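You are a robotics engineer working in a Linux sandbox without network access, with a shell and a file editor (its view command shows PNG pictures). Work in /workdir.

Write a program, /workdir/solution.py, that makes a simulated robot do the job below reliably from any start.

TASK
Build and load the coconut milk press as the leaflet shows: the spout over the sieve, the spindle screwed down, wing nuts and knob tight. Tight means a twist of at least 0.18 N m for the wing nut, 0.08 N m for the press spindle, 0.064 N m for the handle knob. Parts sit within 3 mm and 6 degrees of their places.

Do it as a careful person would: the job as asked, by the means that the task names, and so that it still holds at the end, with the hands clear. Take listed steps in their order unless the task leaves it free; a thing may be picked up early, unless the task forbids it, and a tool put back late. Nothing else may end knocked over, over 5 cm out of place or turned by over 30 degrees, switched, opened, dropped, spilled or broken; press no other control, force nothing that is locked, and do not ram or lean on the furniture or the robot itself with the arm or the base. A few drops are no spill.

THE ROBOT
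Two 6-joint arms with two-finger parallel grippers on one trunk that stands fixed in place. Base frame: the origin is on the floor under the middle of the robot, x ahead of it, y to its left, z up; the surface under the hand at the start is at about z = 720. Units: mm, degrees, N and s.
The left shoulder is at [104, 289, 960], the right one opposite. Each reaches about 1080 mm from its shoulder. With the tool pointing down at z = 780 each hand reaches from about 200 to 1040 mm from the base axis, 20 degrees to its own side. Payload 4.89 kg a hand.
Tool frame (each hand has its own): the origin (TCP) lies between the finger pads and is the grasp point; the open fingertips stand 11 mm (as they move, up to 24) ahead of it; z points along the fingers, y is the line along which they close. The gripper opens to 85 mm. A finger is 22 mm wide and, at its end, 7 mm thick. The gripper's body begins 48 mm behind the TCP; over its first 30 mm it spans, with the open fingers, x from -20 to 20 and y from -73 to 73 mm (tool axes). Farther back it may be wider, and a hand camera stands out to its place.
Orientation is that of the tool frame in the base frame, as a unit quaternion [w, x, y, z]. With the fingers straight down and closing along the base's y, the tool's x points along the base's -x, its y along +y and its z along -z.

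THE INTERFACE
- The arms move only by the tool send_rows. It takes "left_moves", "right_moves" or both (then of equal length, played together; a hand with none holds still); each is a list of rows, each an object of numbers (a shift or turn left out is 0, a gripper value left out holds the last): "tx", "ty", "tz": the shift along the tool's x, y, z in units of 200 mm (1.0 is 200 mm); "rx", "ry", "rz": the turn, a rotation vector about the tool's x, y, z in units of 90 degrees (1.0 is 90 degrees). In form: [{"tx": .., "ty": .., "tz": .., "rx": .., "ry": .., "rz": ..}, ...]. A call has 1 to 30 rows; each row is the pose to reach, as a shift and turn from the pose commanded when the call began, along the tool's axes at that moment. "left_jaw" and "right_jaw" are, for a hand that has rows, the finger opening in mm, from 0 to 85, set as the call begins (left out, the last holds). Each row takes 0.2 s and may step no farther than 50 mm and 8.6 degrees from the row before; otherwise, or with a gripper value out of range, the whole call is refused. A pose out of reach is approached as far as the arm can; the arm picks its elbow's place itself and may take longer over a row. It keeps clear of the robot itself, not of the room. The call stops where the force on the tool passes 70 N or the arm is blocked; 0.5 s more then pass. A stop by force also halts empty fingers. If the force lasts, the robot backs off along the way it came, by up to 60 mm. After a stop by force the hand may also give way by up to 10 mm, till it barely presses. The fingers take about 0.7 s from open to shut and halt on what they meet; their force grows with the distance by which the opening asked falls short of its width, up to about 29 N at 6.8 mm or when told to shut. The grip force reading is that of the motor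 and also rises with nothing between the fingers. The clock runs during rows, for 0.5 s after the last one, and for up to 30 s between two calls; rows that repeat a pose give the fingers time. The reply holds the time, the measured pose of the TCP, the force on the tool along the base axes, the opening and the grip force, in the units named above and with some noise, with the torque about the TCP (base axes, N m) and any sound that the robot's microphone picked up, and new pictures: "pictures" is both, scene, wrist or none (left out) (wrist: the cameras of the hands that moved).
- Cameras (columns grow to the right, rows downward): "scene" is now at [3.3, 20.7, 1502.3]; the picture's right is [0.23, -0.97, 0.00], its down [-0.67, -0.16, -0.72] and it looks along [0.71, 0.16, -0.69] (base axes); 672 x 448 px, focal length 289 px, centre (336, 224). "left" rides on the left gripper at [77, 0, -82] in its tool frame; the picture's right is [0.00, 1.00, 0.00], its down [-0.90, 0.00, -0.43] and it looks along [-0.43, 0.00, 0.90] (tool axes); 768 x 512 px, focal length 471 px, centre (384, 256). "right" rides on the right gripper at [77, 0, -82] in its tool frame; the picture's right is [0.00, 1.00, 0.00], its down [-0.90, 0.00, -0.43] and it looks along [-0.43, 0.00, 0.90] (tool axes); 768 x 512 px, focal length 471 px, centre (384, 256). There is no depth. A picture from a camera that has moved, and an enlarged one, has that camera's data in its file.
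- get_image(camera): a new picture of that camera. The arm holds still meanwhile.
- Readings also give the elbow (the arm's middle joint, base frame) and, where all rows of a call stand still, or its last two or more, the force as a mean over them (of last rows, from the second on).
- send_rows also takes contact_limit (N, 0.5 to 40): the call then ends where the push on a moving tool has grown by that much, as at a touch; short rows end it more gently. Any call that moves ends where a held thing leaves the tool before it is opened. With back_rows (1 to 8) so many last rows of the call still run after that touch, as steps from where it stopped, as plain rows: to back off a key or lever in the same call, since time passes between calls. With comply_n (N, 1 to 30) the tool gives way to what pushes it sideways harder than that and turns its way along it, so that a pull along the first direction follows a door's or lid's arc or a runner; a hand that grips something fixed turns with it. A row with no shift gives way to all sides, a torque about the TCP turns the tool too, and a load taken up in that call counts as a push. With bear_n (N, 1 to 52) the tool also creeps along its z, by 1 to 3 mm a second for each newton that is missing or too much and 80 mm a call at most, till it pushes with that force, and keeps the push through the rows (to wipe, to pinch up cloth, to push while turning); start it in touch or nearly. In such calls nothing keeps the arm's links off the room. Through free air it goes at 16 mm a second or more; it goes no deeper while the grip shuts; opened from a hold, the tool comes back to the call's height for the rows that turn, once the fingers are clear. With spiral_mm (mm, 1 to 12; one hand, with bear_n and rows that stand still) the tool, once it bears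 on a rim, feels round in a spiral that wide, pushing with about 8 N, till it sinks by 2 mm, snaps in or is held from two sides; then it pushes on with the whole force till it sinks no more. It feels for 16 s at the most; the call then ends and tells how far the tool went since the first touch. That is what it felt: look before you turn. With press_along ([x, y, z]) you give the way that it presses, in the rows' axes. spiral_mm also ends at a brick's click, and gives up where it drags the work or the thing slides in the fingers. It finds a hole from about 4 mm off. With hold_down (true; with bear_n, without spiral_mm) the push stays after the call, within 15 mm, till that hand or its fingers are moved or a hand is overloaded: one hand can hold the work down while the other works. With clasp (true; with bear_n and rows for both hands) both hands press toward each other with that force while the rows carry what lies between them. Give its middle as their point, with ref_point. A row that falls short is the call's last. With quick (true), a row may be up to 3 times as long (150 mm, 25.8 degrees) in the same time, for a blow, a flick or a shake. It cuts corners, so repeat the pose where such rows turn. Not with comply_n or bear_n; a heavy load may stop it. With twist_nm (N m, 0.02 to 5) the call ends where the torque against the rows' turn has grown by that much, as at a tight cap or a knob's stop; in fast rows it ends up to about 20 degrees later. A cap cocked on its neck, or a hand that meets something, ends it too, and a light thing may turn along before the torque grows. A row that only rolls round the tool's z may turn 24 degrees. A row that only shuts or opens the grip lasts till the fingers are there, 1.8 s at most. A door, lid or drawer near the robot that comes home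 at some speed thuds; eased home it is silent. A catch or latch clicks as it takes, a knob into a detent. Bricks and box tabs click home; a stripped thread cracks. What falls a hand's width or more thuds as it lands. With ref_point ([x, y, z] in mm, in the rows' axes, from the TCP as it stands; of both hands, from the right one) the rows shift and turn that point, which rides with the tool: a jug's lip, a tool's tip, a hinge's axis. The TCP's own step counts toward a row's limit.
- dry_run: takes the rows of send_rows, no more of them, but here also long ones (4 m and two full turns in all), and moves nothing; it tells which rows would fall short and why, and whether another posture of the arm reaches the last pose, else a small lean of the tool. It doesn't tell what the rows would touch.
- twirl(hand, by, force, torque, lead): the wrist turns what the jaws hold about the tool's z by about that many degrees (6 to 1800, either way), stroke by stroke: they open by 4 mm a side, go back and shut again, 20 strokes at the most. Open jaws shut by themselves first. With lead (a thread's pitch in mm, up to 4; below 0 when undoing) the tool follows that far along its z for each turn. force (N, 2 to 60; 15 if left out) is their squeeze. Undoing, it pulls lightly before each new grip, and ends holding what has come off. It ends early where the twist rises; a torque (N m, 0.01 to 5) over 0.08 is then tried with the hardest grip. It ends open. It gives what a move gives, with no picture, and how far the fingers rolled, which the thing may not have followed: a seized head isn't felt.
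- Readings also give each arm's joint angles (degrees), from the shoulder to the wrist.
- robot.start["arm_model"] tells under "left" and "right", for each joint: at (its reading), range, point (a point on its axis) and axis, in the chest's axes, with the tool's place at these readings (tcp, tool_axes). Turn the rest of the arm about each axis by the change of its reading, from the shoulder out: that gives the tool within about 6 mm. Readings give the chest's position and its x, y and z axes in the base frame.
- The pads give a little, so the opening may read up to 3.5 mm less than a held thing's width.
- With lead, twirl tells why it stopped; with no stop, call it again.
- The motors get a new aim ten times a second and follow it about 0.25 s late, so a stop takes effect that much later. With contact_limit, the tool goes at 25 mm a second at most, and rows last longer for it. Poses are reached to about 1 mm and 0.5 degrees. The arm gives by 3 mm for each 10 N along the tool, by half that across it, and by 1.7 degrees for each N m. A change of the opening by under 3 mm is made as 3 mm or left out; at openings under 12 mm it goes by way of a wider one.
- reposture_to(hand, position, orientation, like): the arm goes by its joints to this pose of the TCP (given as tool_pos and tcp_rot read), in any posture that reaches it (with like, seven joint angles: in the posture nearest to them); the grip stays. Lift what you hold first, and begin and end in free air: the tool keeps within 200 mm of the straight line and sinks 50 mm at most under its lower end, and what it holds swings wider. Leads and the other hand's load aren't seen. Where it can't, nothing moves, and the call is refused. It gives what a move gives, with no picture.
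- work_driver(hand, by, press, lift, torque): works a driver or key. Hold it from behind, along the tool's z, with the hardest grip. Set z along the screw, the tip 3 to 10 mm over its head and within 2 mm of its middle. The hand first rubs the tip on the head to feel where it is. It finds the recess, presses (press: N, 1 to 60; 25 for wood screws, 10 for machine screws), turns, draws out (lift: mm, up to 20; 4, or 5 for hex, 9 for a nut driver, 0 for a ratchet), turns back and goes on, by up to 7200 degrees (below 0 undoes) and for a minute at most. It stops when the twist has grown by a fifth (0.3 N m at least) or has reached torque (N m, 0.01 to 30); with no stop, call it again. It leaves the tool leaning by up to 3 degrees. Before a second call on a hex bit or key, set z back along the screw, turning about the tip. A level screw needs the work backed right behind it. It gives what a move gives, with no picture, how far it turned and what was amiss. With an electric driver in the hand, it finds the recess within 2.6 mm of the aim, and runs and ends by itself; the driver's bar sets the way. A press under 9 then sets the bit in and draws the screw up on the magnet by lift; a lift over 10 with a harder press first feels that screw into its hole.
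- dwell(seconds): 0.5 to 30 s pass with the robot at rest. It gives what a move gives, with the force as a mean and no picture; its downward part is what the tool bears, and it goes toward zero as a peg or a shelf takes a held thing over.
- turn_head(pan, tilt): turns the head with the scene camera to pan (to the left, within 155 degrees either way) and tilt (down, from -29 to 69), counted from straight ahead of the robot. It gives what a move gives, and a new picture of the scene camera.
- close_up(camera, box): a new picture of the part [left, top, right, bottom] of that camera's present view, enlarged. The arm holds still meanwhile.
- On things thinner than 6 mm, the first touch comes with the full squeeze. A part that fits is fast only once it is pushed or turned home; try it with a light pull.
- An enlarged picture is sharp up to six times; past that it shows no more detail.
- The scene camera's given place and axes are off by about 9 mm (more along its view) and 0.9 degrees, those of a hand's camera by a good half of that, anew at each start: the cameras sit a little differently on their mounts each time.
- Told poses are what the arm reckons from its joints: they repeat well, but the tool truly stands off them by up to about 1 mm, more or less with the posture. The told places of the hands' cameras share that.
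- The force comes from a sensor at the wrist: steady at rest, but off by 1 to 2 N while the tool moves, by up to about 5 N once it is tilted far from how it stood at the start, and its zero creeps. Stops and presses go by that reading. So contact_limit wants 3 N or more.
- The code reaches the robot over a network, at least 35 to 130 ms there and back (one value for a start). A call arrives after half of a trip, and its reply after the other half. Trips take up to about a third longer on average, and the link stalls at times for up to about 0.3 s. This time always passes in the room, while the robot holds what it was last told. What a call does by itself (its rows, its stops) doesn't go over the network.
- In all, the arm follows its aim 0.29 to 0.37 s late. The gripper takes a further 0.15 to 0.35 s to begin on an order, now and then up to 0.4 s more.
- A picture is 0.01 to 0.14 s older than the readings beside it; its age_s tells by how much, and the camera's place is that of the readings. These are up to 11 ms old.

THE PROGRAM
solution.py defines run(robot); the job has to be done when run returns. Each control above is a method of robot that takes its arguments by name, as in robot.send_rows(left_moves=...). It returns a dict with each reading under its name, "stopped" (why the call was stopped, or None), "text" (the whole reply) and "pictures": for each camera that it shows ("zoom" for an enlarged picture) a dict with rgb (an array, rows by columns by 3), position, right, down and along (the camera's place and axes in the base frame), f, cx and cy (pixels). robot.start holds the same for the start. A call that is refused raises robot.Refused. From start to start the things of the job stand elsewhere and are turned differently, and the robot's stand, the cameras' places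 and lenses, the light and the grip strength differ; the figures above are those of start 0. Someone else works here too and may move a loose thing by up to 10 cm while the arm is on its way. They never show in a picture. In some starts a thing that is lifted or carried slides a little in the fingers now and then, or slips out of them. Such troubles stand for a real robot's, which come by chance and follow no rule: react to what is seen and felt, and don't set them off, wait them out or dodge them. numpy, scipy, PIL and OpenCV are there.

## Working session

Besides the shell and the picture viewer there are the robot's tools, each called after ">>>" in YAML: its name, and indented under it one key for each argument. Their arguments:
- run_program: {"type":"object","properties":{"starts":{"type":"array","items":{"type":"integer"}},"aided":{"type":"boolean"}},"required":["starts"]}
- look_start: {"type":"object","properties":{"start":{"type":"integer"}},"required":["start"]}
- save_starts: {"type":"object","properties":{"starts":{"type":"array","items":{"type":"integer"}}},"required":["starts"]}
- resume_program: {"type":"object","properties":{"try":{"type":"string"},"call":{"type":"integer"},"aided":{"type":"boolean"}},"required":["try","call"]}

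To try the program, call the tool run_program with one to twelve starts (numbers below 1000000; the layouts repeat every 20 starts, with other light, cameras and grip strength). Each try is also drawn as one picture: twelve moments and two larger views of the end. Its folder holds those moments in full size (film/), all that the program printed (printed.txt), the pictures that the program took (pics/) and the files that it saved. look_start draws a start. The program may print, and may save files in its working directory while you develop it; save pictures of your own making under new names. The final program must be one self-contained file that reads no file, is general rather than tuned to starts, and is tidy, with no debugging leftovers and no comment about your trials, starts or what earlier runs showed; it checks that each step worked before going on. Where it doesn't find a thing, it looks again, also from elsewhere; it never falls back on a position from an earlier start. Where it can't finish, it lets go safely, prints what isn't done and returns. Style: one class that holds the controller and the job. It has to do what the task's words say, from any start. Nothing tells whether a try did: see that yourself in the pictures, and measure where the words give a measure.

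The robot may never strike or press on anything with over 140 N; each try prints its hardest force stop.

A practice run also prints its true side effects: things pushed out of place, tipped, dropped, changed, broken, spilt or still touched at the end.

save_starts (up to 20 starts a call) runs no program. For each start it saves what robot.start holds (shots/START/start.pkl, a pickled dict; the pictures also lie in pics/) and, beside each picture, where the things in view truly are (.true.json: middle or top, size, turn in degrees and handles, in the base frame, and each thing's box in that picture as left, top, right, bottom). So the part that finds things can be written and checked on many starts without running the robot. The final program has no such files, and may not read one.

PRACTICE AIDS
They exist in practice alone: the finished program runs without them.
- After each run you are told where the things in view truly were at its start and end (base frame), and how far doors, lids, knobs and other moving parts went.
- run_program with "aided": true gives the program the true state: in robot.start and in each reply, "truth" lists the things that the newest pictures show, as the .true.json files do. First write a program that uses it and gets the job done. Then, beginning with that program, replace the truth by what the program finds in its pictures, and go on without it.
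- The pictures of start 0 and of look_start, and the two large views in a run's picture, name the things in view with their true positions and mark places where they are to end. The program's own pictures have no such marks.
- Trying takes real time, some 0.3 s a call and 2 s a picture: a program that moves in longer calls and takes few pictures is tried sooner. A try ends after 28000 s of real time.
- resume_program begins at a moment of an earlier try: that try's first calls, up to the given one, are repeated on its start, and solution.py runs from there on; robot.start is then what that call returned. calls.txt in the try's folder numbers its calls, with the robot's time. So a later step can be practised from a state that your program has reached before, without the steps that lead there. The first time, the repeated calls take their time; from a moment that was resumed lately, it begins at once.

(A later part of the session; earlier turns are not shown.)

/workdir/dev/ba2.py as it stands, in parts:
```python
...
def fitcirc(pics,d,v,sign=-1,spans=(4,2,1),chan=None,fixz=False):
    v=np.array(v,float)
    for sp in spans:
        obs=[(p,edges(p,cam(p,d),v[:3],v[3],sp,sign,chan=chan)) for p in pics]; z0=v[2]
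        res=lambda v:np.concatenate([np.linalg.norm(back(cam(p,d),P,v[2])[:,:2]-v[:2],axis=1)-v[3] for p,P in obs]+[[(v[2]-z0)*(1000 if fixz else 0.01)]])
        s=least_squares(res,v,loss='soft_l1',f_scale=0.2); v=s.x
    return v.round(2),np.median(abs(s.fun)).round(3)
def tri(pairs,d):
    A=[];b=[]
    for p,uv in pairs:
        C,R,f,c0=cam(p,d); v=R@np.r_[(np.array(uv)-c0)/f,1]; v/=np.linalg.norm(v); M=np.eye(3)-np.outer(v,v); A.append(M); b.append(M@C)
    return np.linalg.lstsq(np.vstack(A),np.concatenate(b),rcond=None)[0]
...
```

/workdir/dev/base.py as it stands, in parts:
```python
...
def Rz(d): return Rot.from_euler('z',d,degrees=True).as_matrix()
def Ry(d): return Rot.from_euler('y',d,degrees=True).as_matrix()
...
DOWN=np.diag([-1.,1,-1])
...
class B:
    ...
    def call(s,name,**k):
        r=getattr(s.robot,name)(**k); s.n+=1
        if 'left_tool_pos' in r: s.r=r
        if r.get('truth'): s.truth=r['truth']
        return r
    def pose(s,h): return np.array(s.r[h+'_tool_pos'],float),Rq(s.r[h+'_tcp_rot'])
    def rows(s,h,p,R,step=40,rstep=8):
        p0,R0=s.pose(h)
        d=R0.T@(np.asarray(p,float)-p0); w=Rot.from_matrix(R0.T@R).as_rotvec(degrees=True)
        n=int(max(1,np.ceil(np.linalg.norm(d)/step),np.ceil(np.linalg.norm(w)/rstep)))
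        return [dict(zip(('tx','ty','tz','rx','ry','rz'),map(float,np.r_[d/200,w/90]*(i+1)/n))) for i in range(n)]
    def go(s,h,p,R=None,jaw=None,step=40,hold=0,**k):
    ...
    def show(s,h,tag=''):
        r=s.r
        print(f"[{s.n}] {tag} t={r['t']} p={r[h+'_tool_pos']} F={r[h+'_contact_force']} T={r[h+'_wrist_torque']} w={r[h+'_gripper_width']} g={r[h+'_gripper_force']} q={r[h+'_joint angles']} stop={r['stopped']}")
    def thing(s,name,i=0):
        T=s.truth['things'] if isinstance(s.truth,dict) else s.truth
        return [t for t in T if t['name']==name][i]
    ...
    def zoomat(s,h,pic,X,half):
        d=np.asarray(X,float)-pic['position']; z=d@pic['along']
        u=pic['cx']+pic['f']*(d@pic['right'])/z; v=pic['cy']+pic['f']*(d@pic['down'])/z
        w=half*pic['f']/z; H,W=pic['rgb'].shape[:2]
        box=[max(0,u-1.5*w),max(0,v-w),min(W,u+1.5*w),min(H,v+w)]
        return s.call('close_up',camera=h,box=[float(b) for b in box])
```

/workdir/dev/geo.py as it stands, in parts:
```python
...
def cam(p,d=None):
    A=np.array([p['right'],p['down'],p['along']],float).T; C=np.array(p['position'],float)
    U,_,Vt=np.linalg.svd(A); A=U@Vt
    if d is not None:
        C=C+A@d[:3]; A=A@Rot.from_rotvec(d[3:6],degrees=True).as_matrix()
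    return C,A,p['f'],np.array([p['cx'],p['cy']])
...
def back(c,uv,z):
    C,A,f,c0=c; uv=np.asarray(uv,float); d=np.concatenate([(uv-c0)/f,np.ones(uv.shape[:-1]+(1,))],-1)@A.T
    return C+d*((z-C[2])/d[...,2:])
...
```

View /workdir/v/a.png

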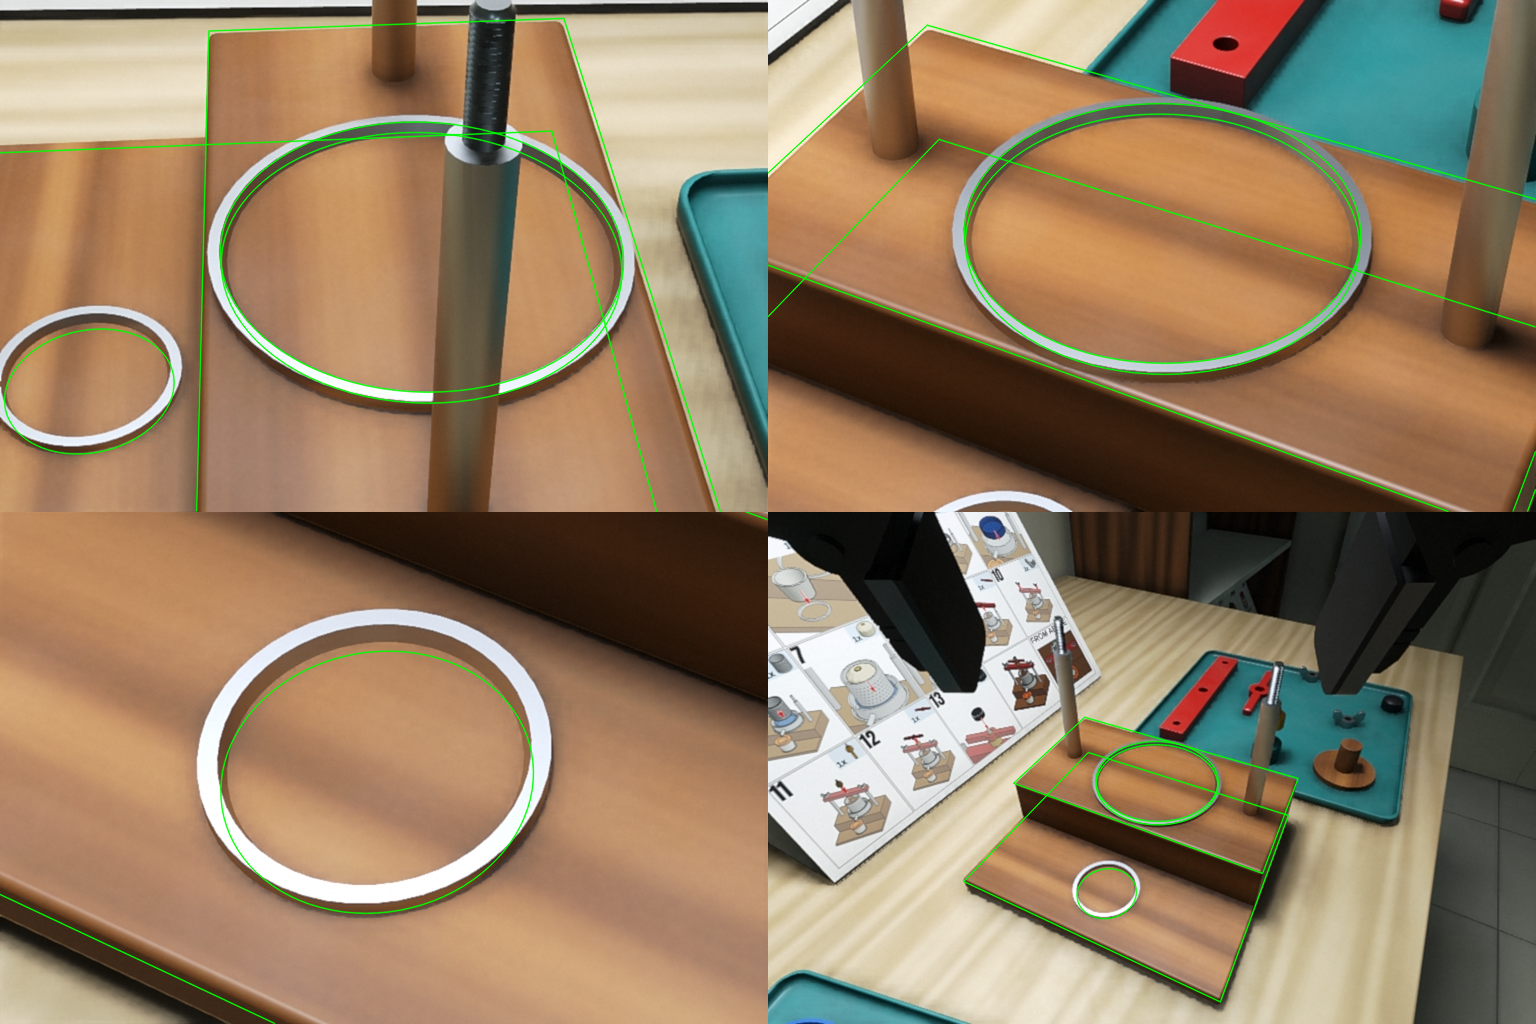

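```bash
cd /workdir/dev; cat > m3.py <<'E'
from ba2 import *
o=pickle.load(open('../runs/005_start0/views.pkl','rb'))
P=lambda n:[o[n+'_0'],o[n+'_1']]
R=np.array([1.,0,0])
for n,v,ch in [('catch beaker',[698,368,760,27.5],R),('milk sieve',[785,389,745,29],R),('drip pan',[827.5,549,750,52],R),('strainer dish',[869,426,743,40.5],np.array([0,0,1.])),('press cylinder',[665,530,790,36],R)]:
    v,e=fitcirc(P(n),d,v,-1,(3,1.5,1),ch); print(n,v,e)
    r={'milk sieve':19.3}.get(n,v[3]-3)
    print('   inner',fitcirc(P(n),d,[*v[:3],r],1,(1.5,1),ch))
k=768/640
def fl(u,v): return (768-u%640*k,512-v%426*k)
def B(n,u,v,z,dd=d): return back(cam(o[n],dd),fl(u,v),z)
def T(n,a,b,dd=d): return tri([(o[n+'_0'],fl(*a)),(o[n+'_1'],fl(*b))],dd).round(1)
print('beaker floor', np.linalg.norm(B('catch beaker_0',205,243,727)-B('catch beaker_0',428,243,727))/2, 'foot',np.linalg.norm(B('catch beaker_1',829,345,724)-B('catch beaker_1',1086,338,724))/2)
print('lugs',T('drip pan',(370,925),(1004,1006)),T('drip pan',(198,964),(846,1022)))
for q in [(370,925),(363,936),(198,964),(209,971),(238,1140),(245,1128),(414,1096),(403,1089)]: print(np.linalg.norm(B('drip pan_0',*q,738)[:2]-[827.3,549]).round(1),end=' ')
print('spout',B('drip pan_0',358,1261,728),B('drip pan_0',348,1261,728),B('drip pan_0',369,1258,728))
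print('dish floor',T('strainer dish',(318,233),(957,221)))
print('sieve mesh r',np.linalg.norm(B('milk sieve_0',230,664,726)-B('milk sieve_0',398,664,726))/2)
print('bundle top',T('coconut bundle',(311,1080),(953,988)),T('coconut bundle',(321,1121),(958,1006)))
z=np.zeros(6)
print('plunger',T('wooden plunger0',(327,209),(966,126),z),T('wooden plunger0',(162,229),(800,286),z),T('wooden plunger0',(492,229),(1137,286),z),T('wooden plunger0',(266,209),(907,126),z),T('wooden plunger0',(389,209),(1026,126),z))
print('beam',T('cross beam0',(126,650),(766,634),z),T('cross beam0',(320,637),(960,627),z),T('cross beam0',(513,624),(1148,619),z), np.linalg.norm(B('cross beam0_0',115,650,740,z)-B('cross beam0_0',137,650,740,z)),np.linalg.norm(B('cross beam0_0',305,637,740,z)-B('cross beam0_0',335,637,740,z)))
print('handle',T('turning handle0',(322,1065),(964,1052),z), np.linalg.norm(B('turning handle0_0',298,1066,735,z)-B('turning handle0_0',347,1063,735,z)),np.linalg.norm(B('turning handle0_0',273,1066,735,z)-B('turning handle0_0',371,1063,735,z)),np.linalg.norm(B('turning handle0_0',200,1055,733,z)-B('turning handle0_0',203,1097,733,z)))
print('nut',T('wing nut1',(323,222),(959,223),z),T('wing nut1',(276,105),(915,105),z),T('wing nut1',(372,330),(1003,191),z),np.linalg.norm(B('wing nut1_0',293,222,734,z)-B('wing nut1_0',354,222,734,z)),np.linalg.norm(B('wing nut1_0',262,222,734,z)-B('wing nut1_0',385,222,734,z)),np.linalg.norm(B('wing nut1_0',263,110,745,z)-B('wing nut1_0',290,100,745,z)))
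print('spindle top',T('press spindle0',(323,623),(962,477),z),'hex',T('press spindle0',(323,628),(962,527),z),'head',T('press spindle0',(324,635),(963,572),z),np.linalg.norm(B('press spindle0_0',291,630,795,z)-B('press spindle0_0',356,628,795,z)))
for nm,q in [('head near top',(963,600)),('head near bottom',(963,660))]:
    for zz in range(765,790,2):
        X=B('press spindle0_1',*q,zz,z)
        if abs(np.linalg.norm(X[:2]-T('press spindle0',(323,623),(962,477),z)[:2])-13.5)<2 and X[0]<736: print(nm,zz)
E
python3 m3.py
cat > reach.py <<'E'
import json,numpy as np
def slack(h,p,z):
    s=np.array([60,420 if h=='L' else -420]); D=np.linalg.norm(np.array(p)-s)
    r=np.sqrt(816.7**2-(z+241.9-960)**2)+100
    return np.hypot(r,127)-D
for s in range(20):
    T={}
    for c in ('scene','left','right'):
        for t in json.load(open(f'../shots/{s}/pics/000_{c}.true.json'))['things']: T.setdefault(t['name'],{})[tuple(t['centre'])]=t
    t=list(T['press stand'].values())[0]; a=np.radians(t['yaw']); ex=np.array([np.cos(a),np.sin(a)]); ey=np.array([-ex[1],ex[0]])
    c=np.array(t['centre'][:2])+40*ey
    f=lambda p,z:'%4d/%4d'%(slack('L',p,z),slack('R',p,z))
    one=lambda n:list(T[n])[0][:2]
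    print('%2d yaw%5d'%(s,t['yaw']),'beaker',f(c-96*ey,770),'centre870',f(c,870),'c970',f(c,970),'posts',f(c+88*ex,940),f(c-88*ex,940),'| beam',f(one('cross beam'),750),'pan',f(one('drip pan'),760),'spindle',f(one('press spindle'),790))
E
python3 reach.py
```

```text
catch beaker [696.81 367.67 760.16  27.7 ] 0.046
   inner (array([696.83, 367.67, 760.14,  24.3 ]), np.float64(0.046))
milk sieve [784.15 389.24 744.77  29.22] 0.031
   inner (array([784.18, 389.24, 744.73,  19.5 ]), np.float64(0.044))
drip pan [827.   549.3  749.97  52.42] 0.074
   inner (array([826.99, 549.34, 749.95,  49.14]), np.float64(0.075))
strainer dish [867.67 425.6  743.35  40.67] 0.052
   inner (array([867.69, 425.61, 743.33,  38.51]), np.float64(0.051))
press cylinder [664.11 529.45 790.37  36.43] 0.095
   inner (array([664.11, 529.47, 790.34,  33.24]), np.float64(0.098))
beaker floor 19.759618017637504 foot 21.96634352159273
lugs [866.4 525.5 738. ] [851.3 589.9 737.6]
45.6 40.6 46.9 42.0 47.6 42.6 46.4 41.7 spout [742.13827227 529.41450294 728.        ] [742.12101506 533.11854343 728.        ] [743.25033868 525.34005979 728.        ]
dish floor [867.1 425.6 735.7]
sieve mesh r 15.192896415973092
bundle top [721.2 456.3 760.7] [714.6 455.1 760.8]
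plunger [651.  -55.2 762.4] [650.3 -23.6 729.2] [650.5 -87.6 728.7] [650.9 -44.6 762.5] [651.  -66.  762.3]
beam [844.3 -30.3 738.4] [ 850.5 -116.9  738.4] [ 856.5 -203.7  739.2] 9.789569502413942 13.403211336604686
handle [ 788.5 -166.9  733.4] 13.615401310757118 27.191932372399428 11.794956040569193
nut [ 667.8 -153.3  733.1] [ 682.4 -147.   743.7] [ 652.4 -159.2  746.5] 8.352354149271388 16.84163242591882 3.8182445560205895
spindle top [735.4 -39.5 803.2] hex [735.6 -39.6 792. ] head [735.2 -39.8 781.8] 12.745255424245169
head near top 783
head near bottom 767
head near bottom 769
 0 yaw -176 beaker  167/ -37 centre870  117/   4 c970   91/ -20 posts  178/  61   21/ -87 | beam  -31/  77 pan  163/-298 spindle  105/ 146
 1 yaw  164 beaker  140/  45 centre870  107/ 106 c970   82/  80 posts  175/ 146    6/  28 | beam -149/  64 pan   66/-248 spindle  -13/ 144
 2 yaw  -93 beaker  185/  33 centre870   81/ -51 c970   56/ -76 posts   35/ -15   85/-125 | beam  -71/  76 pan  144/-273 spindle   86/ 150
 3 yaw  177 beaker  176/  75 centre870  122/ 122 c970   97/  97 posts  181/ 176   28/  32 | beam -110/ 112 pan   97/-257 spindle   25/ 191
 4 yaw   11 beaker   33/ 152 centre870   90/ 113 c970   65/  88 posts    8/  13  135/ 180 | beam -214/  78 pan  105/-169 spindle  -78/ 172
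 5 yaw  165 beaker  113/ -73 centre870   93/ -10 c970   68/ -36 posts  164/  26   -9/ -85 | beam  -49/  85 pan  167/-292 spindle   86/ 150
 6 yaw -176 beaker  138/ 102 centre870   69/ 133 c970   43/ 107 posts  119/ 196  -17/  35 | beam -108/ 163 pan  184/-136 spindle   27/ 248
 7 yaw  168 beaker  185/  70 centre870  145/ 129 c970  120/ 104 posts  211/ 171   46/  49 | beam  -93/ 173 pan  232/-167 spindle   41/ 223
 8 yaw  -81 beaker   58/ 124 centre870  -26/  19 c970  -52/  -5 posts -100/  22    9/ -23 | beam -204/  91 pan   81/-188 spindle  -69/ 188
 9 yaw  -88 beaker   94/  93 centre870    0/  -4 c970  -26/ -30 posts  -63/  13   22/ -62 | beam -178/  59 pan   86/-217 spindle  -41/ 148
10 yaw   -6 beaker   91/ 105 centre870  115/  33 c970   90/   8 posts   15/ -51  181/  81 | beam -158/  45 pan  107/-256 spindle  -21/ 123
11 yaw  -96 beaker  188/ 187 centre870   90/  99 c970   65/  74 posts   32/ 132  108/  28 | beam -108/ 157 pan  177/-170 spindle   27/ 246
12 yaw  -97 beaker   73/  64 centre870  -28/ -26 c970  -53/ -52 posts  -77/   2  -18/ -94 | beam -184/  73 pan  136/-175 spindle  -48/ 152
13 yaw -176 beaker  103/  92 centre870   33/ 119 c970    8/  93 posts   83/ 184  -52/  20 | beam -158/ 179 pan  200/-104 spindle  -22/ 257
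14 yaw  179 beaker   80/ 102 centre870   15/ 133 c970   -9/ 108 posts   68/ 197  -73/  36 | beam -125/ 192 pan  198/-105 spindle    9/ 285
15 yaw  -91 beaker  203/ 226 centre870  111/ 133 c970   86/ 108 posts   45/ 160  139/  67 | beam  -75/ 222 pan  284/ -84 spindle   60/ 304
16 yaw  -91 beaker   70/ 128 centre870  -24/  29 c970  -49/   4 posts  -87/  47    0/ -27 | beam -164/ 133 pan  146/-129 spindle  -29/ 231
17 yaw   81 beaker  -27/ -16 centre870   50/  48 c970   25/  23 posts   60/ -24    0/  83 | beam -200/  59 pan  126/-181 spindle  -63/ 151
18 yaw   91 beaker  -51/-122 centre870   24/ -50 c970    0/ -76 posts   39/-114  -29/ -25 | beam -140/   0 pan   89/-290 spindle  -23/  80
19 yaw    1 beaker  115/ 185 centre870  158/ 123 c970  133/  98 posts   66/  32  215/ 178 | beam -102/ 175 pan  220/-111 spindle   34/ 253
```

```bash
cd /workdir; cat > dev/p1.py <<'E'
def run(robot):
    b=B(robot)
    t=b.thing('press stand'); a=np.radians(t['yaw']); ex=np.array([np.cos(a),np.sin(a)]); ey=np.array([-ex[1],ex[0]])
    c=np.array(t['centre'][:2])+40*ey
    P=c+88*ex; print(P)
    r=robot.dry_run(right_moves=b.rows('right',[*c,970],DOWN)); print(r['text'])
    R=Ry(-30)@DOWN
    b.go('right',[P[0]-90,P[1],930],R,jaw=50); b.show('right')
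    b.go('right',[P[0]-60,P[1],880],R); b.show('right')
    b.go('right',[P[0]-5,P[1],850],R,step=10,contact_limit=8); b.show('right')
    b.go('right',[P[0]-5,P[1],850],R,jaw=0,hold=3); b.show('right')
    for k in range(4):
        p,_=b.pose('right')
        b.go('right',p+[-4,0,0],R,step=1,contact_limit=12); b.show('right','pull')
    b.go('right',b.pose('right')[0],R,jaw=50,hold=3); b.show('right')
    b.go('right',[P[0]-120,P[1],930],R,pictures='both')
E
cat dev/base.py dev/p1.py > solution.py
```

```text
(no output)
```

>>> run_program:
  starts: [12]
  aided: true

```text
start 12: the program ran to its end; ended at 19 s after 11 calls; force stops 0; side effects: none; picture: runs/007_start12/film.png
truly, at the start (base frame, mm): press stand middle [860.0, 3.0, 817.0], turned -97.0 degrees; catch beaker middle [698.0, 200.0, 742.0], turned -88.0 degrees; milk sieve middle [788.0, 204.0, 734.0], turned -88.0 degrees; drip pan middle [845.0, 351.0, 737.0], turned -88.0 degrees; strainer dish middle [877.0, 223.0, 733.0], turned -88.0 degrees; press cylinder middle [698.0, 365.0, 757.0], turned -88.0 degrees; coconut bundle middle [740.0, 282.0, 742.0], turned -88.0 degrees; wooden plunger middle [715.0, -211.0, 744.0], turned -95.0 degrees; cross beam middle [903.0, -301.0, 732.0], turned -95.0 degrees; turning handle middle [823.0, -352.0, 729.0], turned 60.0 degrees; wing nut middle [667.0, -294.0, 734.0], turned -143.0 degrees; wing nut middle [711.0, -411.0, 734.0], turned 17.0 degrees; press spindle middle [800.0, -208.0, 765.0], turned -95.0 degrees; handle knob middle [789.0, -253.0, 733.0], turned 160.0 degrees; teal press tray middle [789.0, 289.0, 726.0], turned -88.0 degrees
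truly, at the end (base frame, mm): press stand middle [852.0, 3.0, 817.0], turned -100.0 degrees; catch beaker middle [698.0, 200.0, 742.0], turned -88.0 degrees; milk sieve middle [788.0, 204.0, 734.0], turned -88.0 degrees; drip pan middle [845.0, 351.0, 737.0], turned -88.0 degrees; strainer dish middle [877.0, 223.0, 733.0], turned -88.0 degrees; press cylinder middle [698.0, 365.0, 757.0], turned -88.0 degrees; coconut bundle middle [740.0, 282.0, 742.0], turned -88.0 degrees; wooden plunger middle [715.0, -211.0, 744.0], turned -95.0 degrees; cross beam middle [903.0, -301.0, 732.0], turned -95.0 degrees; turning handle middle [823.0, -352.0, 729.0], turned 60.0 degrees; wing nut middle [667.0, -294.0, 734.0], turned -143.0 degrees; wing nut middle [711.0, -411.0, 734.0], turned 17.0 degrees; press spindle middle [800.0, -208.0, 765.0], turned -95.0 degrees; handle knob middle [789.0, -253.0, 733.0], turned 160.0 degrees; teal spindle tray middle [799.0, -293.0, 733.0], turned -95.0 degrees; teal press tray middle [789.0, 289.0, 726.0], turned -88.0 degrees
[888.97734385 -89.21883508]
right hand would fall short: row 12, 13 (row 12: joint 3 at its end (1 is at the shoulder); short by 18.0 mm and 0.0 degrees; no clear posture reaches the last pose from here; it does with the tool turned by [21.0, -21.0, 0.0] degrees about the base axes)
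[1]  t=2.9 p=[798.8, -88.5, 930.3] F=[-0.2, -2.4, 0.7] T=[0.32, 0.04, 0.15] w=50.4 g=0.0 q=[17.2, 38.5, 0.0, 82.2, 149.2, 98.6, 15.0] stop=None
[2]  t=4.0 p=[829.1, -89.8, 880.2] F=[-0.7, -1.9, 1.7] T=[0.25, 0.06, 0.12] w=50.4 g=0.0 q=[16.3, 45.2, 0.0, 78.9, 153.4, 97.9, 14.4] stop=None
[3]  t=7.3 p=[884.4, -88.6, 850.0] F=[0.0, -2.0, 1.0] T=[0.27, 0.1, 0.14] w=50.4 g=0.1 q=[15.4, 53.6, 0.0, 67.4, 150.4, 97.8, 13.3] stop=None
[4]  t=9.5 p=[884.2, -89.7, 849.9] F=[-1.1, -2.5, 1.4] T=[0.23, 0.12, 0.15] w=14.0 g=34.9 q=[15.2, 53.5, 0.0, 67.4, 149.8, 97.3, 13.3] stop=None
[5] pull t=11.1 p=[881.7, -90.4, 850.0] F=[5.4, -1.0, 1.4] T=[0.1, -0.03, 0.08] w=14.0 g=34.9 q=[15.2, 53.2, 0.0, 68.3, 150.9, 97.5, 13.3] stop=None
[6] pull t=12.6 p=[877.9, -90.7, 850.0] F=[6.7, -2.4, 1.6] T=[0.14, 0.05, 0.04] w=13.6 g=35.1 q=[15.3, 52.7, 0.0, 69.1, 151.2, 97.6, 13.5] stop=None
[7] pull t=14.2 p=[874.1, -91.0, 850.0] F=[5.4, -3.3, 1.0] T=[0.27, -0.07, 0.05] w=13.6 g=34.5 q=[15.3, 52.3, 0.0, 69.9, 151.3, 97.5, 13.2] stop=None
[8] pull t=15.7 p=[869.0, -91.3, 849.9] F=[5.4, -3.1, 1.0] T=[0.26, 0.03, 0.0] w=14.0 g=34.9 q=[15.4, 51.7, 0.0, 71.0, 151.8, 97.6, 13.5] stop=None
[9]  t=17.7 p=[868.0, -90.3, 849.8] F=[0.1, -2.1, 0.9] T=[0.3, 0.1, 0.13] w=50.4 g=0.1 q=[15.5, 51.7, 0.0, 71.1, 151.8, 97.7, 13.6] stop=None
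```

```bash
cd /workdir; cat > dev/p1.py <<'E'
def run(robot):
    b=B(robot)
    def pr(tag):
        p,R=b.pose('right'); print(tag,b.r['t'],p,Rot.from_matrix(R@DOWN.T).as_rotvec(degrees=True).round(2),b.r['right_contact_force'])
    b.go('right',[700,-200,950],DOWN); pr('go')
    for k in range(5):
        b.call('send_rows',right_moves=[{}]); pr('zero')
    for k in range(2):
        b.call('dwell',seconds=1); pr('dwell')
    for k in range(5):
        b.call('send_rows',right_moves=[{'ty':0.2/200}]); pr('+0.2y')
    for k in range(4):
        b.call('send_rows',right_moves=[{'ty':(-1)**k*30/200}]); pr('30y')
    for k in range(4):
        b.call('send_rows',right_moves=[{'ty':(-1)**k*30/200}]*4); pr('30y hold')
    for k in range(3):
        b.call('send_rows',right_moves=[{'tz':0.2*(i+1)/200} for i in range(10)]); pr('2z')
    for k in range(3):
        b.call('send_rows',right_moves=[{'tz':1*(i+1)/200} for i in range(10)],contact_limit=4); pr('10z')
    t=b.thing('press stand'); a=np.radians(t['yaw']); ex=np.array([np.cos(a),np.sin(a)]); ey=np.array([-ex[1],ex[0]])
    c=np.array(t['centre'][:2])+40*ey
    P=c-[40,0]
    R=Ry(-0)@DOWN
    b.go('right',[P[0]-60,P[1],950],R,jaw=0); b.show('right')
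    b.go('right',[P[0],P[1],830],R); b.show('right')
    b.go('right',[P[0],P[1],795],R,step=2,contact_limit=4); b.show('right')
    for k in range(4):
        p,_=b.pose('right')
        b.go('right',p+[-25,0,0.5*(k==0)],R,step=3,contact_limit=20); b.show('right','pull')
    p,_=b.pose('right')
    b.go('right',p+[3,0,0],R)
    b.go('right',p+[3,0,150],R)
    b.go('right',[P[0]-220,P[1],1000],R,pictures='both')
E
cat dev/base.py dev/p1.py > solution.py
```

```text
(no output)
```

>>> run_program:
  starts: [12]
  aided: true

```text
start 12: the program ran to its end; ended at 66 s after 37 calls; force stops 0; side effects: none; picture: runs/008_start12/film.png
truly, at the start (base frame, mm): press stand middle [860.0, 3.0, 817.0], turned -97.0 degrees; catch beaker middle [698.0, 200.0, 742.0], turned -88.0 degrees; milk sieve middle [788.0, 204.0, 734.0], turned -88.0 degrees; drip pan middle [845.0, 351.0, 737.0], turned -88.0 degrees; strainer dish middle [877.0, 223.0, 733.0], turned -88.0 degrees; press cylinder middle [698.0, 365.0, 757.0], turned -88.0 degrees; coconut bundle middle [740.0, 282.0, 742.0], turned -88.0 degrees; wooden plunger middle [715.0, -211.0, 744.0], turned -95.0 degrees; cross beam middle [903.0, -301.0, 732.0], turned -95.0 degrees; turning handle middle [823.0, -352.0, 729.0], turned 60.0 degrees; wing nut middle [667.0, -294.0, 734.0], turned -143.0 degrees; wing nut middle [711.0, -411.0, 734.0], turned 17.0 degrees; press spindle middle [800.0, -208.0, 765.0], turned -95.0 degrees; handle knob middle [789.0, -253.0, 733.0], turned 160.0 degrees; teal press tray middle [789.0, 289.0, 726.0], turned -88.0 degrees
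truly, at the end (base frame, mm): press stand middle [858.0, 3.0, 817.0], turned -97.0 degrees; catch beaker middle [698.0, 200.0, 742.0], turned -88.0 degrees; milk sieve middle [788.0, 204.0, 734.0], turned -88.0 degrees; drip pan middle [845.0, 351.0, 737.0], turned -88.0 degrees; strainer dish middle [877.0, 223.0, 733.0], turned -88.0 degrees; press cylinder middle [698.0, 365.0, 757.0], turned -88.0 degrees; coconut bundle middle [740.0, 282.0, 742.0], turned -88.0 degrees; wooden plunger middle [715.0, -211.0, 744.0], turned -95.0 degrees; cross beam middle [903.0, -301.0, 732.0], turned -95.0 degrees; turning handle middle [823.0, -352.0, 729.0], turned 60.0 degrees; wing nut middle [667.0, -294.0, 734.0], turned -143.0 degrees; wing nut middle [711.0, -411.0, 734.0], turned 17.0 degrees; press spindle middle [800.0, -208.0, 765.0], turned -95.0 degrees; handle knob middle [789.0, -253.0, 733.0], turned 160.0 degrees; teal press tray middle [789.0, 289.0, 726.0], turned -88.0 degrees; teal spindle tray middle [799.0, -293.0, 733.0], turned -95.0 degrees
0.0]
dwell 8.6 [ 699.7 -200.   950.2] [0. 0. 0.] [0.5, 0.2, 0.1]
dwell 10.2 [ 699.7 -200.   950.2] [0. 0. 0.] [0.8, 0.4, -0.1]
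+0.2y 11.2 [ 699.7 -200.   950.2] [0. 0. 0.] [0.8, 0.5, 0.0]
+0.2y 12.1 [ 699.7 -200.   950.2] [0. 0. 0.] [0.5, 0.1, 0.0]
+0.2y 13.1 [ 699.9 -199.   950.2] [0. 0. 0.] [1.0, 0.3, 0.2]
+0.2y 14.1 [ 699.9 -199.   950.1] [0. 0. 0.] [0.9, 0.0, 0.1]
+0.2y 15.0 [ 699.9 -199.   950.1] [0. 0. 0.] [0.9, 0.1, -0.3]
30y 16.0 [ 700.2 -168.8  950.7] [-0.11  0.    0.  ] [0.5, -0.2, -0.7]
30y 16.9 [ 699.4 -198.4  950.1] [0.11 0.   0.  ] [0.5, 0.3, -0.5]
30y 17.9 [ 700.4 -169.1  950.5] [-0.11  0.    0.  ] [0.4, 0.6, 0.5]
30y 18.9 [ 699.5 -199.   950.1] [0.11 0.   0.  ] [0.6, 0.1, -0.1]
30y hold 20.4 [ 699.9 -169.3  950.4] [0. 0. 0.] [0.6, 0.1, 0.0]
30y hold 22.0 [ 699.9 -198.7  950.3] [0. 0. 0.] [0.7, 0.2, -0.4]
30y hold 23.5 [ 699.6 -168.8  950.1] [0. 0. 0.] [0.7, -0.4, -0.2]
30y hold 25.1 [ 699.5 -198.9  950. ] [0. 0. 0.] [0.5, 0.2, 0.3]
2z 27.8 [ 699.5 -198.7  947.9] [0. 0. 0.] [-0.1, 0.4, -0.2]
2z 30.6 [ 699.4 -198.8  946.2] [0. 0. 0.] [0.1, 0.5, -0.3]
2z 33.5 [ 699.5 -198.9  943.9] [0. 0. 0.] [-0.1, 0.3, -0.9]
10z 36.3 [ 699.7 -198.6  934.4] [0. 0. 0.] [0.9, 0.2, 0.0]
10z 39.0 [ 699.6 -198.7  924.3] [0. 0. 0.] [0.5, 0.2, -0.4]
10z 41.9 [ 700.  -198.5  914. ] [0. 0. 0.] [0.5, -0.1, -0.4]
[28]  t=44.7 p=[799.3, -3.0, 950.6] F=[0.5, 0.3, -0.2] T=[-0.04, 0.09, -0.02] w=0.0 g=19.9 q=[20.4, 54.8, 0.0, 36.9, 91.5, 90.0, 20.4] stop=None
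[29]  t=46.3 p=[860.6, -1.9, 830.8] F=[0.6, 0.5, -0.2] T=[-0.07, 0.09, 0.0] w=0.0 g=20.1 q=[19.1, 70.9, 0.0, 22.9, 94.0, 90.2, 19.1] stop=None
[30]  t=50.2 p=[860.1, -1.8, 801.7] F=[0.4, 0.5, 0.9] T=[-0.06, 0.05, 0.01] w=0.0 g=19.2 q=[19.0, 71.4, 0.0, 26.1, 97.9, 89.7, 19.0] stop=stopped in row 16 (right hand): the force on the tool changed by as much as was asked; the commanded pose now lies on the row's line, as far along as the tool got
[31] pull t=52.7 p=[836.0, -1.9, 805.9] F=[3.4, 0.4, 4.7] T=[-0.04, 0.01, -0.01] w=0.0 g=24.3 q=[19.6, 65.8, 0.0, 37.1, 103.3, 90.3, 19.7] stop=None
[32] pull t=56.2 p=[809.7, -1.4, 802.5] F=[1.0, 0.1, -0.5] T=[0.0, 0.15, 0.0] w=0.0 g=19.8 q=[20.2, 62.0, 0.0, 44.9, 106.4, 89.9, 20.3] stop=None
[33] pull t=58.8 p=[785.3, -1.1, 802.0] F=[0.8, 0.2, -0.3] T=[-0.03, 0.12, 0.0] w=0.0 g=19.9 q=[20.7, 58.0, 0.0, 53.2, 111.3, 89.6, 20.3] stop=None
[34] pull t=61.3 p=[760.2, -1.2, 802.3] F=[1.0, 0.3, 0.1] T=[-0.04, 0.14, 0.0] w=0.0 g=19.9 q=[21.5, 54.7, 0.0, 59.5, 114.4, 90.1, 21.5] stop=None
```

```bash
cd /workdir; cut -c1-150 $(ls -d runs/* | tail -1)/printed.txt | head -32
```

```text
go 2.1 [ 699.8 -199.6  950.3] [-0.11  0.11  0.  ] [0.7, 0.6, -0.3]
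zero 3.1 [ 699.7 -200.   950.2] [0. 0. 0.] [0.6, 0.2, 0.0]
zero 4.1 [ 699.7 -200.   950.2] [0. 0. 0.] [0.5, 0.2, -0.1]
zero 5.0 [ 699.7 -200.   950.2] [0. 0. 0.] [0.5, 0.0, -0.3]
zero 6.0 [ 699.7 -200.   950.2] [0. 0. 0.] [0.3, 0.1, 0.1]
zero 7.0 [ 699.7 -200.   950.2] [0. 0. 0.] [1.0, 0.2, 0.0]
dwell 8.6 [ 699.7 -200.   950.2] [0. 0. 0.] [0.5, 0.2, 0.1]
dwell 10.2 [ 699.7 -200.   950.2] [0. 0. 0.] [0.8, 0.4, -0.1]
+0.2y 11.2 [ 699.7 -200.   950.2] [0. 0. 0.] [0.8, 0.5, 0.0]
+0.2y 12.1 [ 699.7 -200.   950.2] [0. 0. 0.] [0.5, 0.1, 0.0]
+0.2y 13.1 [ 699.9 -199.   950.2] [0. 0. 0.] [1.0, 0.3, 0.2]
+0.2y 14.1 [ 699.9 -199.   950.1] [0. 0. 0.] [0.9, 0.0, 0.1]
+0.2y 15.0 [ 699.9 -199.   950.1] [0. 0. 0.] [0.9, 0.1, -0.3]
30y 16.0 [ 700.2 -168.8  950.7] [-0.11  0.    0.  ] [0.5, -0.2, -0.7]
30y 16.9 [ 699.4 -198.4  950.1] [0.11 0.   0.  ] [0.5, 0.3, -0.5]
30y 17.9 [ 700.4 -169.1  950.5] [-0.11  0.    0.  ] [0.4, 0.6, 0.5]
30y 18.9 [ 699.5 -199.   950.1] [0.11 0.   0.  ] [0.6, 0.1, -0.1]
30y hold 20.4 [ 699.9 -169.3  950.4] [0. 0. 0.] [0.6, 0.1, 0.0]
30y hold 22.0 [ 699.9 -198.7  950.3] [0. 0. 0.] [0.7, 0.2, -0.4]
30y hold 23.5 [ 699.6 -168.8  950.1] [0. 0. 0.] [0.7, -0.4, -0.2]
30y hold 25.1 [ 699.5 -198.9  950. ] [0. 0. 0.] [0.5, 0.2, 0.3]
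2z 27.8 [ 699.5 -198.7  947.9] [0. 0. 0.] [-0.1, 0.4, -0.2]
2z 30.6 [ 699.4 -198.8  946.2] [0. 0. 0.] [0.1, 0.5, -0.3]
2z 33.5 [ 699.5 -198.9  943.9] [0. 0. 0.] [-0.1, 0.3, -0.9]
10z 36.3 [ 699.7 -198.6  934.4] [0. 0. 0.] [0.9, 0.2, 0.0]
10z 39.0 [ 699.6 -198.7  924.3] [0. 0. 0.] [0.5, 0.2, -0.4]
10z 41.9 [ 700.  -198.5  914. ] [0. 0. 0.] [0.5, -0.1, -0.4]
[28]  t=44.7 p=[799.3, -3.0, 950.6] F=[0.5, 0.3, -0.2] T=[-0.04, 0.09, -0.02] w=0.0 g=19.9 q=[20.4, 54.8, 0.0, 36.9, 91.5, 90.0, 20.4] stop=None
[29]  t=46.3 p=[860.6, -1.9, 830.8] F=[0.6, 0.5, -0.2] T=[-0.07, 0.09, 0.0] w=0.0 g=20.1 q=[19.1, 70.9, 0.0, 22.9, 94.0, 90.2, 19.1] stop=None
[30]  t=50.2 p=[860.1, -1.8, 801.7] F=[0.4, 0.5, 0.9] T=[-0.06, 0.05, 0.01] w=0.0 g=19.2 q=[19.0, 71.4, 0.0, 26.1, 97.9, 89.7, 19.0] stop=stopped in r
[31] pull t=52.7 p=[836.0, -1.9, 805.9] F=[3.4, 0.4, 4.7] T=[-0.04, 0.01, -0.01] w=0.0 g=24.3 q=[19.6, 65.8, 0.0, 37.1, 103.3, 90.3, 19.7] stop=None
[32] pull t=56.2 p=[809.7, -1.4, 802.5] F=[1.0, 0.1, -0.5] T=[0.0, 0.15, 0.0] w=0.0 g=19.8 q=[20.2, 62.0, 0.0, 44.9, 106.4, 89.9, 20.3] stop=None
```

```bash
cd /workdir; cat >> dev/base.py <<'E'
def tip(w): return float(np.interp(w,[0,12,25,40,56,70,85],[24.2,24.5,23.9,22.7,20.0,16.6,11]))
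def yawof(R): return float(np.degrees(np.arctan2(-R[1,0],-R[0,0])))
def D(yaw,tilt=0): return Rz(yaw)@Ry(-tilt)@DOWN
class A(B):
    def stand(s):
        t=s.thing('press stand'); a=np.radians(t['yaw']); ex=np.array([np.cos(a),np.sin(a)]); ey=np.array([-ex[1],ex[0]])
        return np.array(t['centre'][:2])+40*ey,ex,ey,t['yaw']
    def jaw(s,h,w,n=1):
        r=s.call('send_rows',**{h+'_moves':[{}]*n,h+'_jaw':w}); s.show(h,f'jaw {w}'); return r
    def up(s,h,z,**k):
        p,R=s.pose(h); s.go(h,[p[0],p[1],z],R,**k); s.show(h,'up')
    def snap(s,X,half=70):
        p=s.robot.start['pictures']['scene'] if 'scene' in s.robot.start.get('pictures',{}) else None
        if p is None:
            if not hasattr(s,'sc'): s.sc=s.call('get_image',camera='scene')['pictures']['scene']
            p=s.sc
        s.zoomat('scene',p,X,half)
    def pic(s,h): return s.call('get_image',camera=h)['pictures'][h]
    def weigh(s,h): s.call('dwell',seconds=0.6); s.show(h,'weigh')
    def tr(s,*names):
        for t in s.truth:
            if t['name'] in names: print('   TRUE',t['name'],t['centre'],t['yaw'],t['tilt'],t['foot_top_z'])
E
cat > dev/p1.py <<'E'
def near(y,ref,per=180): return ref+(y-ref+per/2)%per-per/2
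def run(robot):
    b=A(robot); h='left'
    c,ex,ey,syaw=b.stand(); bk=c-96*ey
    b.go('right',[520,-350,1050])
    b.pic('left'); b.call('get_image',camera='scene')
    def pp(name,w,wo,wg,ztip,yaw,dst,dyaw,zdst,xy=None,drop=False):
        t=b.thing(name); xy=np.array(t['centre'][:2]) if xy is None else xy
        print('=====',name)
        z=ztip+tip(w)
        b.go(h,[*xy,900],D(yaw),jaw=wo); b.go(h,[*xy,z+25],D(yaw),hold=1); b.go(h,[*xy,z],D(yaw),step=5,contact_limit=6); b.show(h,'at')
        b.weigh(h)
        b.jaw(h,wg); b.up(h,z+15,step=5); b.weigh(h); b.pic(h); b.tr(name); b.up(h,1000)
        b.go(h,[*dst,1000],D(dyaw),step=30); zz=z-724+zdst
        b.go(h,[*dst,zz+25],D(dyaw),step=25,hold=1); b.show(h,'above'); b.pic(h); b.tr(name)
        b.go(h,[*dst,zz-(0 if drop else 4)],D(dyaw),step=2,contact_limit=5); b.show(h,f'set, expect {zz:.1f}')
        b.snap([*dst,zdst+30])
        b.jaw(h,wo); b.up(h,zz+30,step=10); b.up(h,1000); b.pic(h); b.tr(name,'press stand')
    yb=near(syaw+90,0)
    pp('catch beaker',55,72,49,742,yb,bk,yb,732)
    pp('milk sieve',58,72,52,735,0,bk,yb,732+36-14)
    t=b.thing('drip pan'); a=np.radians(t['yaw']); pc=np.array(t['centre'][:2])+17*np.array([-np.sin(a),np.cos(a)])
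    dy=(syaw-t['yaw']+180)%360-180
    y0=near(t['yaw'],-dy/2,90)
    pp('drip pan',69,55,85,730,y0,c,y0+dy,777,xy=pc)
    pp('strainer dish',47,35,60,730,0,c,near(syaw+90,0),780)
    y=near(syaw,0)
    pp('press cylinder',72,85,65,768,0,c,y,783)
    pp('coconut bundle',56,72,52,738,0,c,y,783+66+2-14,drop=True)
    b.go(h,[520,350,1050],DOWN); b.snap([*c,820],110)
E
cat dev/base.py dev/p1.py > solution.py
```

```text
(no output)
```

>>> run_program:
  starts: [7]
  aided: true

```text
start 7: the program ran to its end; ended at 166 s after 113 calls; force stops 0; side effects: none; picture: runs/009_start7/film.png
truly, at the start (base frame, mm): press stand middle [718.0, 54.0, 817.0], turned 168.0 degrees; catch beaker middle [609.0, 270.0, 742.0], turned -86.0 degrees; milk sieve middle [699.0, 276.0, 734.0], turned -86.0 degrees; drip pan middle [752.0, 425.0, 737.0], turned -86.0 degrees; strainer dish middle [788.0, 297.0, 733.0], turned -86.0 degrees; press cylinder middle [605.0, 435.0, 757.0], turned -86.0 degrees; coconut bundle middle [648.0, 353.0, 742.0], turned -86.0 degrees; wooden plunger middle [629.0, -160.0, 744.0], turned -105.0 degrees; cross beam middle [798.0, -281.0, 732.0], turned -105.0 degrees; turning handle middle [730.0, -271.0, 729.0], turned -128.0 degrees; wing nut middle [647.0, -224.0, 734.0], turned 0.0 degrees; wing nut middle [697.0, -383.0, 734.0], turned 173.0 degrees; press spindle middle [713.0, -171.0, 765.0], turned -105.0 degrees; handle knob middle [570.0, -218.0, 733.0], turned -115.0 degrees; teal press tray middle [698.0, 361.0, 726.0], turned -86.0 degrees; teal spindle tray middle [697.0, -255.0, 733.0], turned -105.0 degrees
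truly, at the end (base frame, mm): press stand middle [718.0, 54.0, 817.0], turned 168.0 degrees; catch beaker middle [605.0, 308.0, 742.0], turned -86.0 degrees; milk sieve middle [722.0, 109.0, 746.0], turned -7.0 degrees; drip pan middle [713.0, 32.0, 791.0], turned 168.0 degrees; strainer dish middle [785.0, 290.0, 733.0], turned -84.0 degrees; press cylinder middle [709.0, 15.0, 815.0], turned -98.0 degrees; coconut bundle middle [710.0, 16.0, 800.0], turned -97.0 degrees; wooden plunger middle [629.0, -160.0, 744.0], turned -105.0 degrees; cross beam middle [798.0, -281.0, 732.0], turned -105.0 degrees; turning handle middle [730.0, -271.0, 729.0], turned -128.0 degrees; wing nut middle [647.0, -224.0, 734.0], turned 0.0 degrees; wing nut middle [697.0, -383.0, 734.0], turned 173.0 degrees; press spindle middle [713.0, -171.0, 765.0], turned -105.0 degrees; handle knob middle [570.0, -218.0, 733.0], turned -115.0 degrees; teal press tray middle [698.0, 361.0, 726.0], turned -86.0 degrees; teal spindle tray middle [697.0, -255.0, 733.0], turned -105.0 degrees
2.3] F=[0.7, 0.0, 0.7] T=[0.0, 0.08, 0.01] w=85.1 g=0.1 q=[21.9, 45.5, 0.0, 70.8, 116.1, 90.0, 10.0] stop=None
[91] up t=135.6 p=[709.6, 14.7, 873.0] F=[0.7, -0.1, 0.1] T=[0.02, 0.1, -0.02] w=85.1 g=0.0 q=[21.9, 43.6, 0.0, 69.3, 112.8, 90.0, 10.0] stop=None
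[92] up t=137.1 p=[709.3, 15.1, 1000.1] F=[0.5, 0.2, -0.3] T=[-0.01, 0.08, -0.03] w=85.1 g=0.0 q=[21.9, 38.6, 0.0, 58.7, 97.2, 90.0, 10.0] stop=None
   TRUE press stand [718.0, 54.0, 817.0] 168.0 0 [720.0, 915.0]
   TRUE press cylinder [709.0, 15.0, 815.0] -98.0 0 [782.0, 848.0]
===== coconut bundle
[96] at t=143.1 p=[648.3, 353.1, 758.3] F=[0.8, 0.4, 0.2] T=[-0.06, 0.12, 0.0] w=72.4 g=0.1 q=[-6.6, 34.2, 0.0, 108.3, 142.3, 89.9, -6.5] stop=None
[97] weigh t=144.3 p=[648.3, 353.0, 758.2] F=[0.7, 0.5, 0.3] T=[-0.06, 0.11, 0.01] w=72.4 g=0.0 q=[-6.6, 34.2, 0.0, 108.3, 142.4, 89.9, -6.5] stop=None
[98] jaw 52 t=145.8 p=[648.3, 353.0, 758.4] F=[0.7, 0.4, 0.4] T=[-0.07, 0.12, 0.01] w=55.6 g=17.6 q=[-6.6, 34.2, 0.0, 108.3, 142.4, 90.0, -6.5] stop=None
[99] up t=147.1 p=[648.3, 352.9, 772.4] F=[0.8, 0.4, -0.6] T=[-0.05, 0.11, -0.01] w=55.6 g=17.5 q=[-6.6, 32.6, 0.0, 108.1, 140.5, 89.9, -6.5] stop=None
[100] weigh t=148.3 p=[648.4, 352.9, 772.4] F=[0.5, 0.2, -0.6] T=[-0.03, 0.07, -0.01] w=55.6 g=18.1 q=[-6.6, 32.6, 0.0, 108.1, 140.5, 89.9, -6.5] stop=None
   TRUE coconut bundle [648.0, 353.0, 756.0] -86.0 0 [738.0, 774.0]
[102] up t=150.3 p=[647.9, 352.9, 1000.1] F=[0.1, 0.5, -0.7] T=[-0.06, 0.01, -0.01] w=55.6 g=18.4 q=[-6.6, 14.5, 0.0, 94.6, 109.0, 89.9, -6.5] stop=None
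[104] above t=155.3 p=[709.7, 14.8, 896.6] F=[0.7, 0.4, 0.1] T=[-0.07, 0.1, 0.0] w=55.6 g=18.2 q=[21.8, 42.1, 0.0, 68.5, 111.0, 89.8, 9.7] stop=None
   TRUE coconut bundle [710.0, 14.0, 880.0] -98.0 1 [862.0, 898.0]
[106] set, expect 871.0 t=158.7 p=[710.0, 14.6, 870.7] F=[0.7, 0.2, -0.3] T=[-0.02, 0.1, 0.0] w=55.6 g=18.6 q=[21.9, 43.9, 0.0, 69.1, 112.8, 90.1, 9.8] stop=None
[108] jaw 72 t=160.3 p=[710.0, 14.6, 870.7] F=[0.8, 0.0, 0.2] T=[0.01, 0.11, -0.01] w=72.0 g=0.0 q=[21.9, 43.9, 0.0, 69.1, 112.8, 90.1, 9.8] stop=None
[109] up t=161.8 p=[709.7, 14.6, 900.7] F=[0.4, 0.1, -0.8] T=[-0.01, 0.06, -0.02] w=72.0 g=0.0 q=[21.9, 42.3, 0.0, 67.3, 109.4, 90.1, 9.8] stop=None
[110] up t=163.1 p=[709.8, 14.6, 1000.8] F=[0.4, -0.5, -0.1] T=[0.08, 0.06, -0.02] w=72.0 g=0.1 q=[21.9, 38.7, 0.0, 58.4, 96.9, 90.1, 9.8] stop=None
   TRUE press stand [718.0, 54.0, 817.0] 168.0 0 [720.0, 915.0]
   TRUE coconut bundle [710.0, 16.0, 800.0] -97.0 0 [782.0, 818.0]
```

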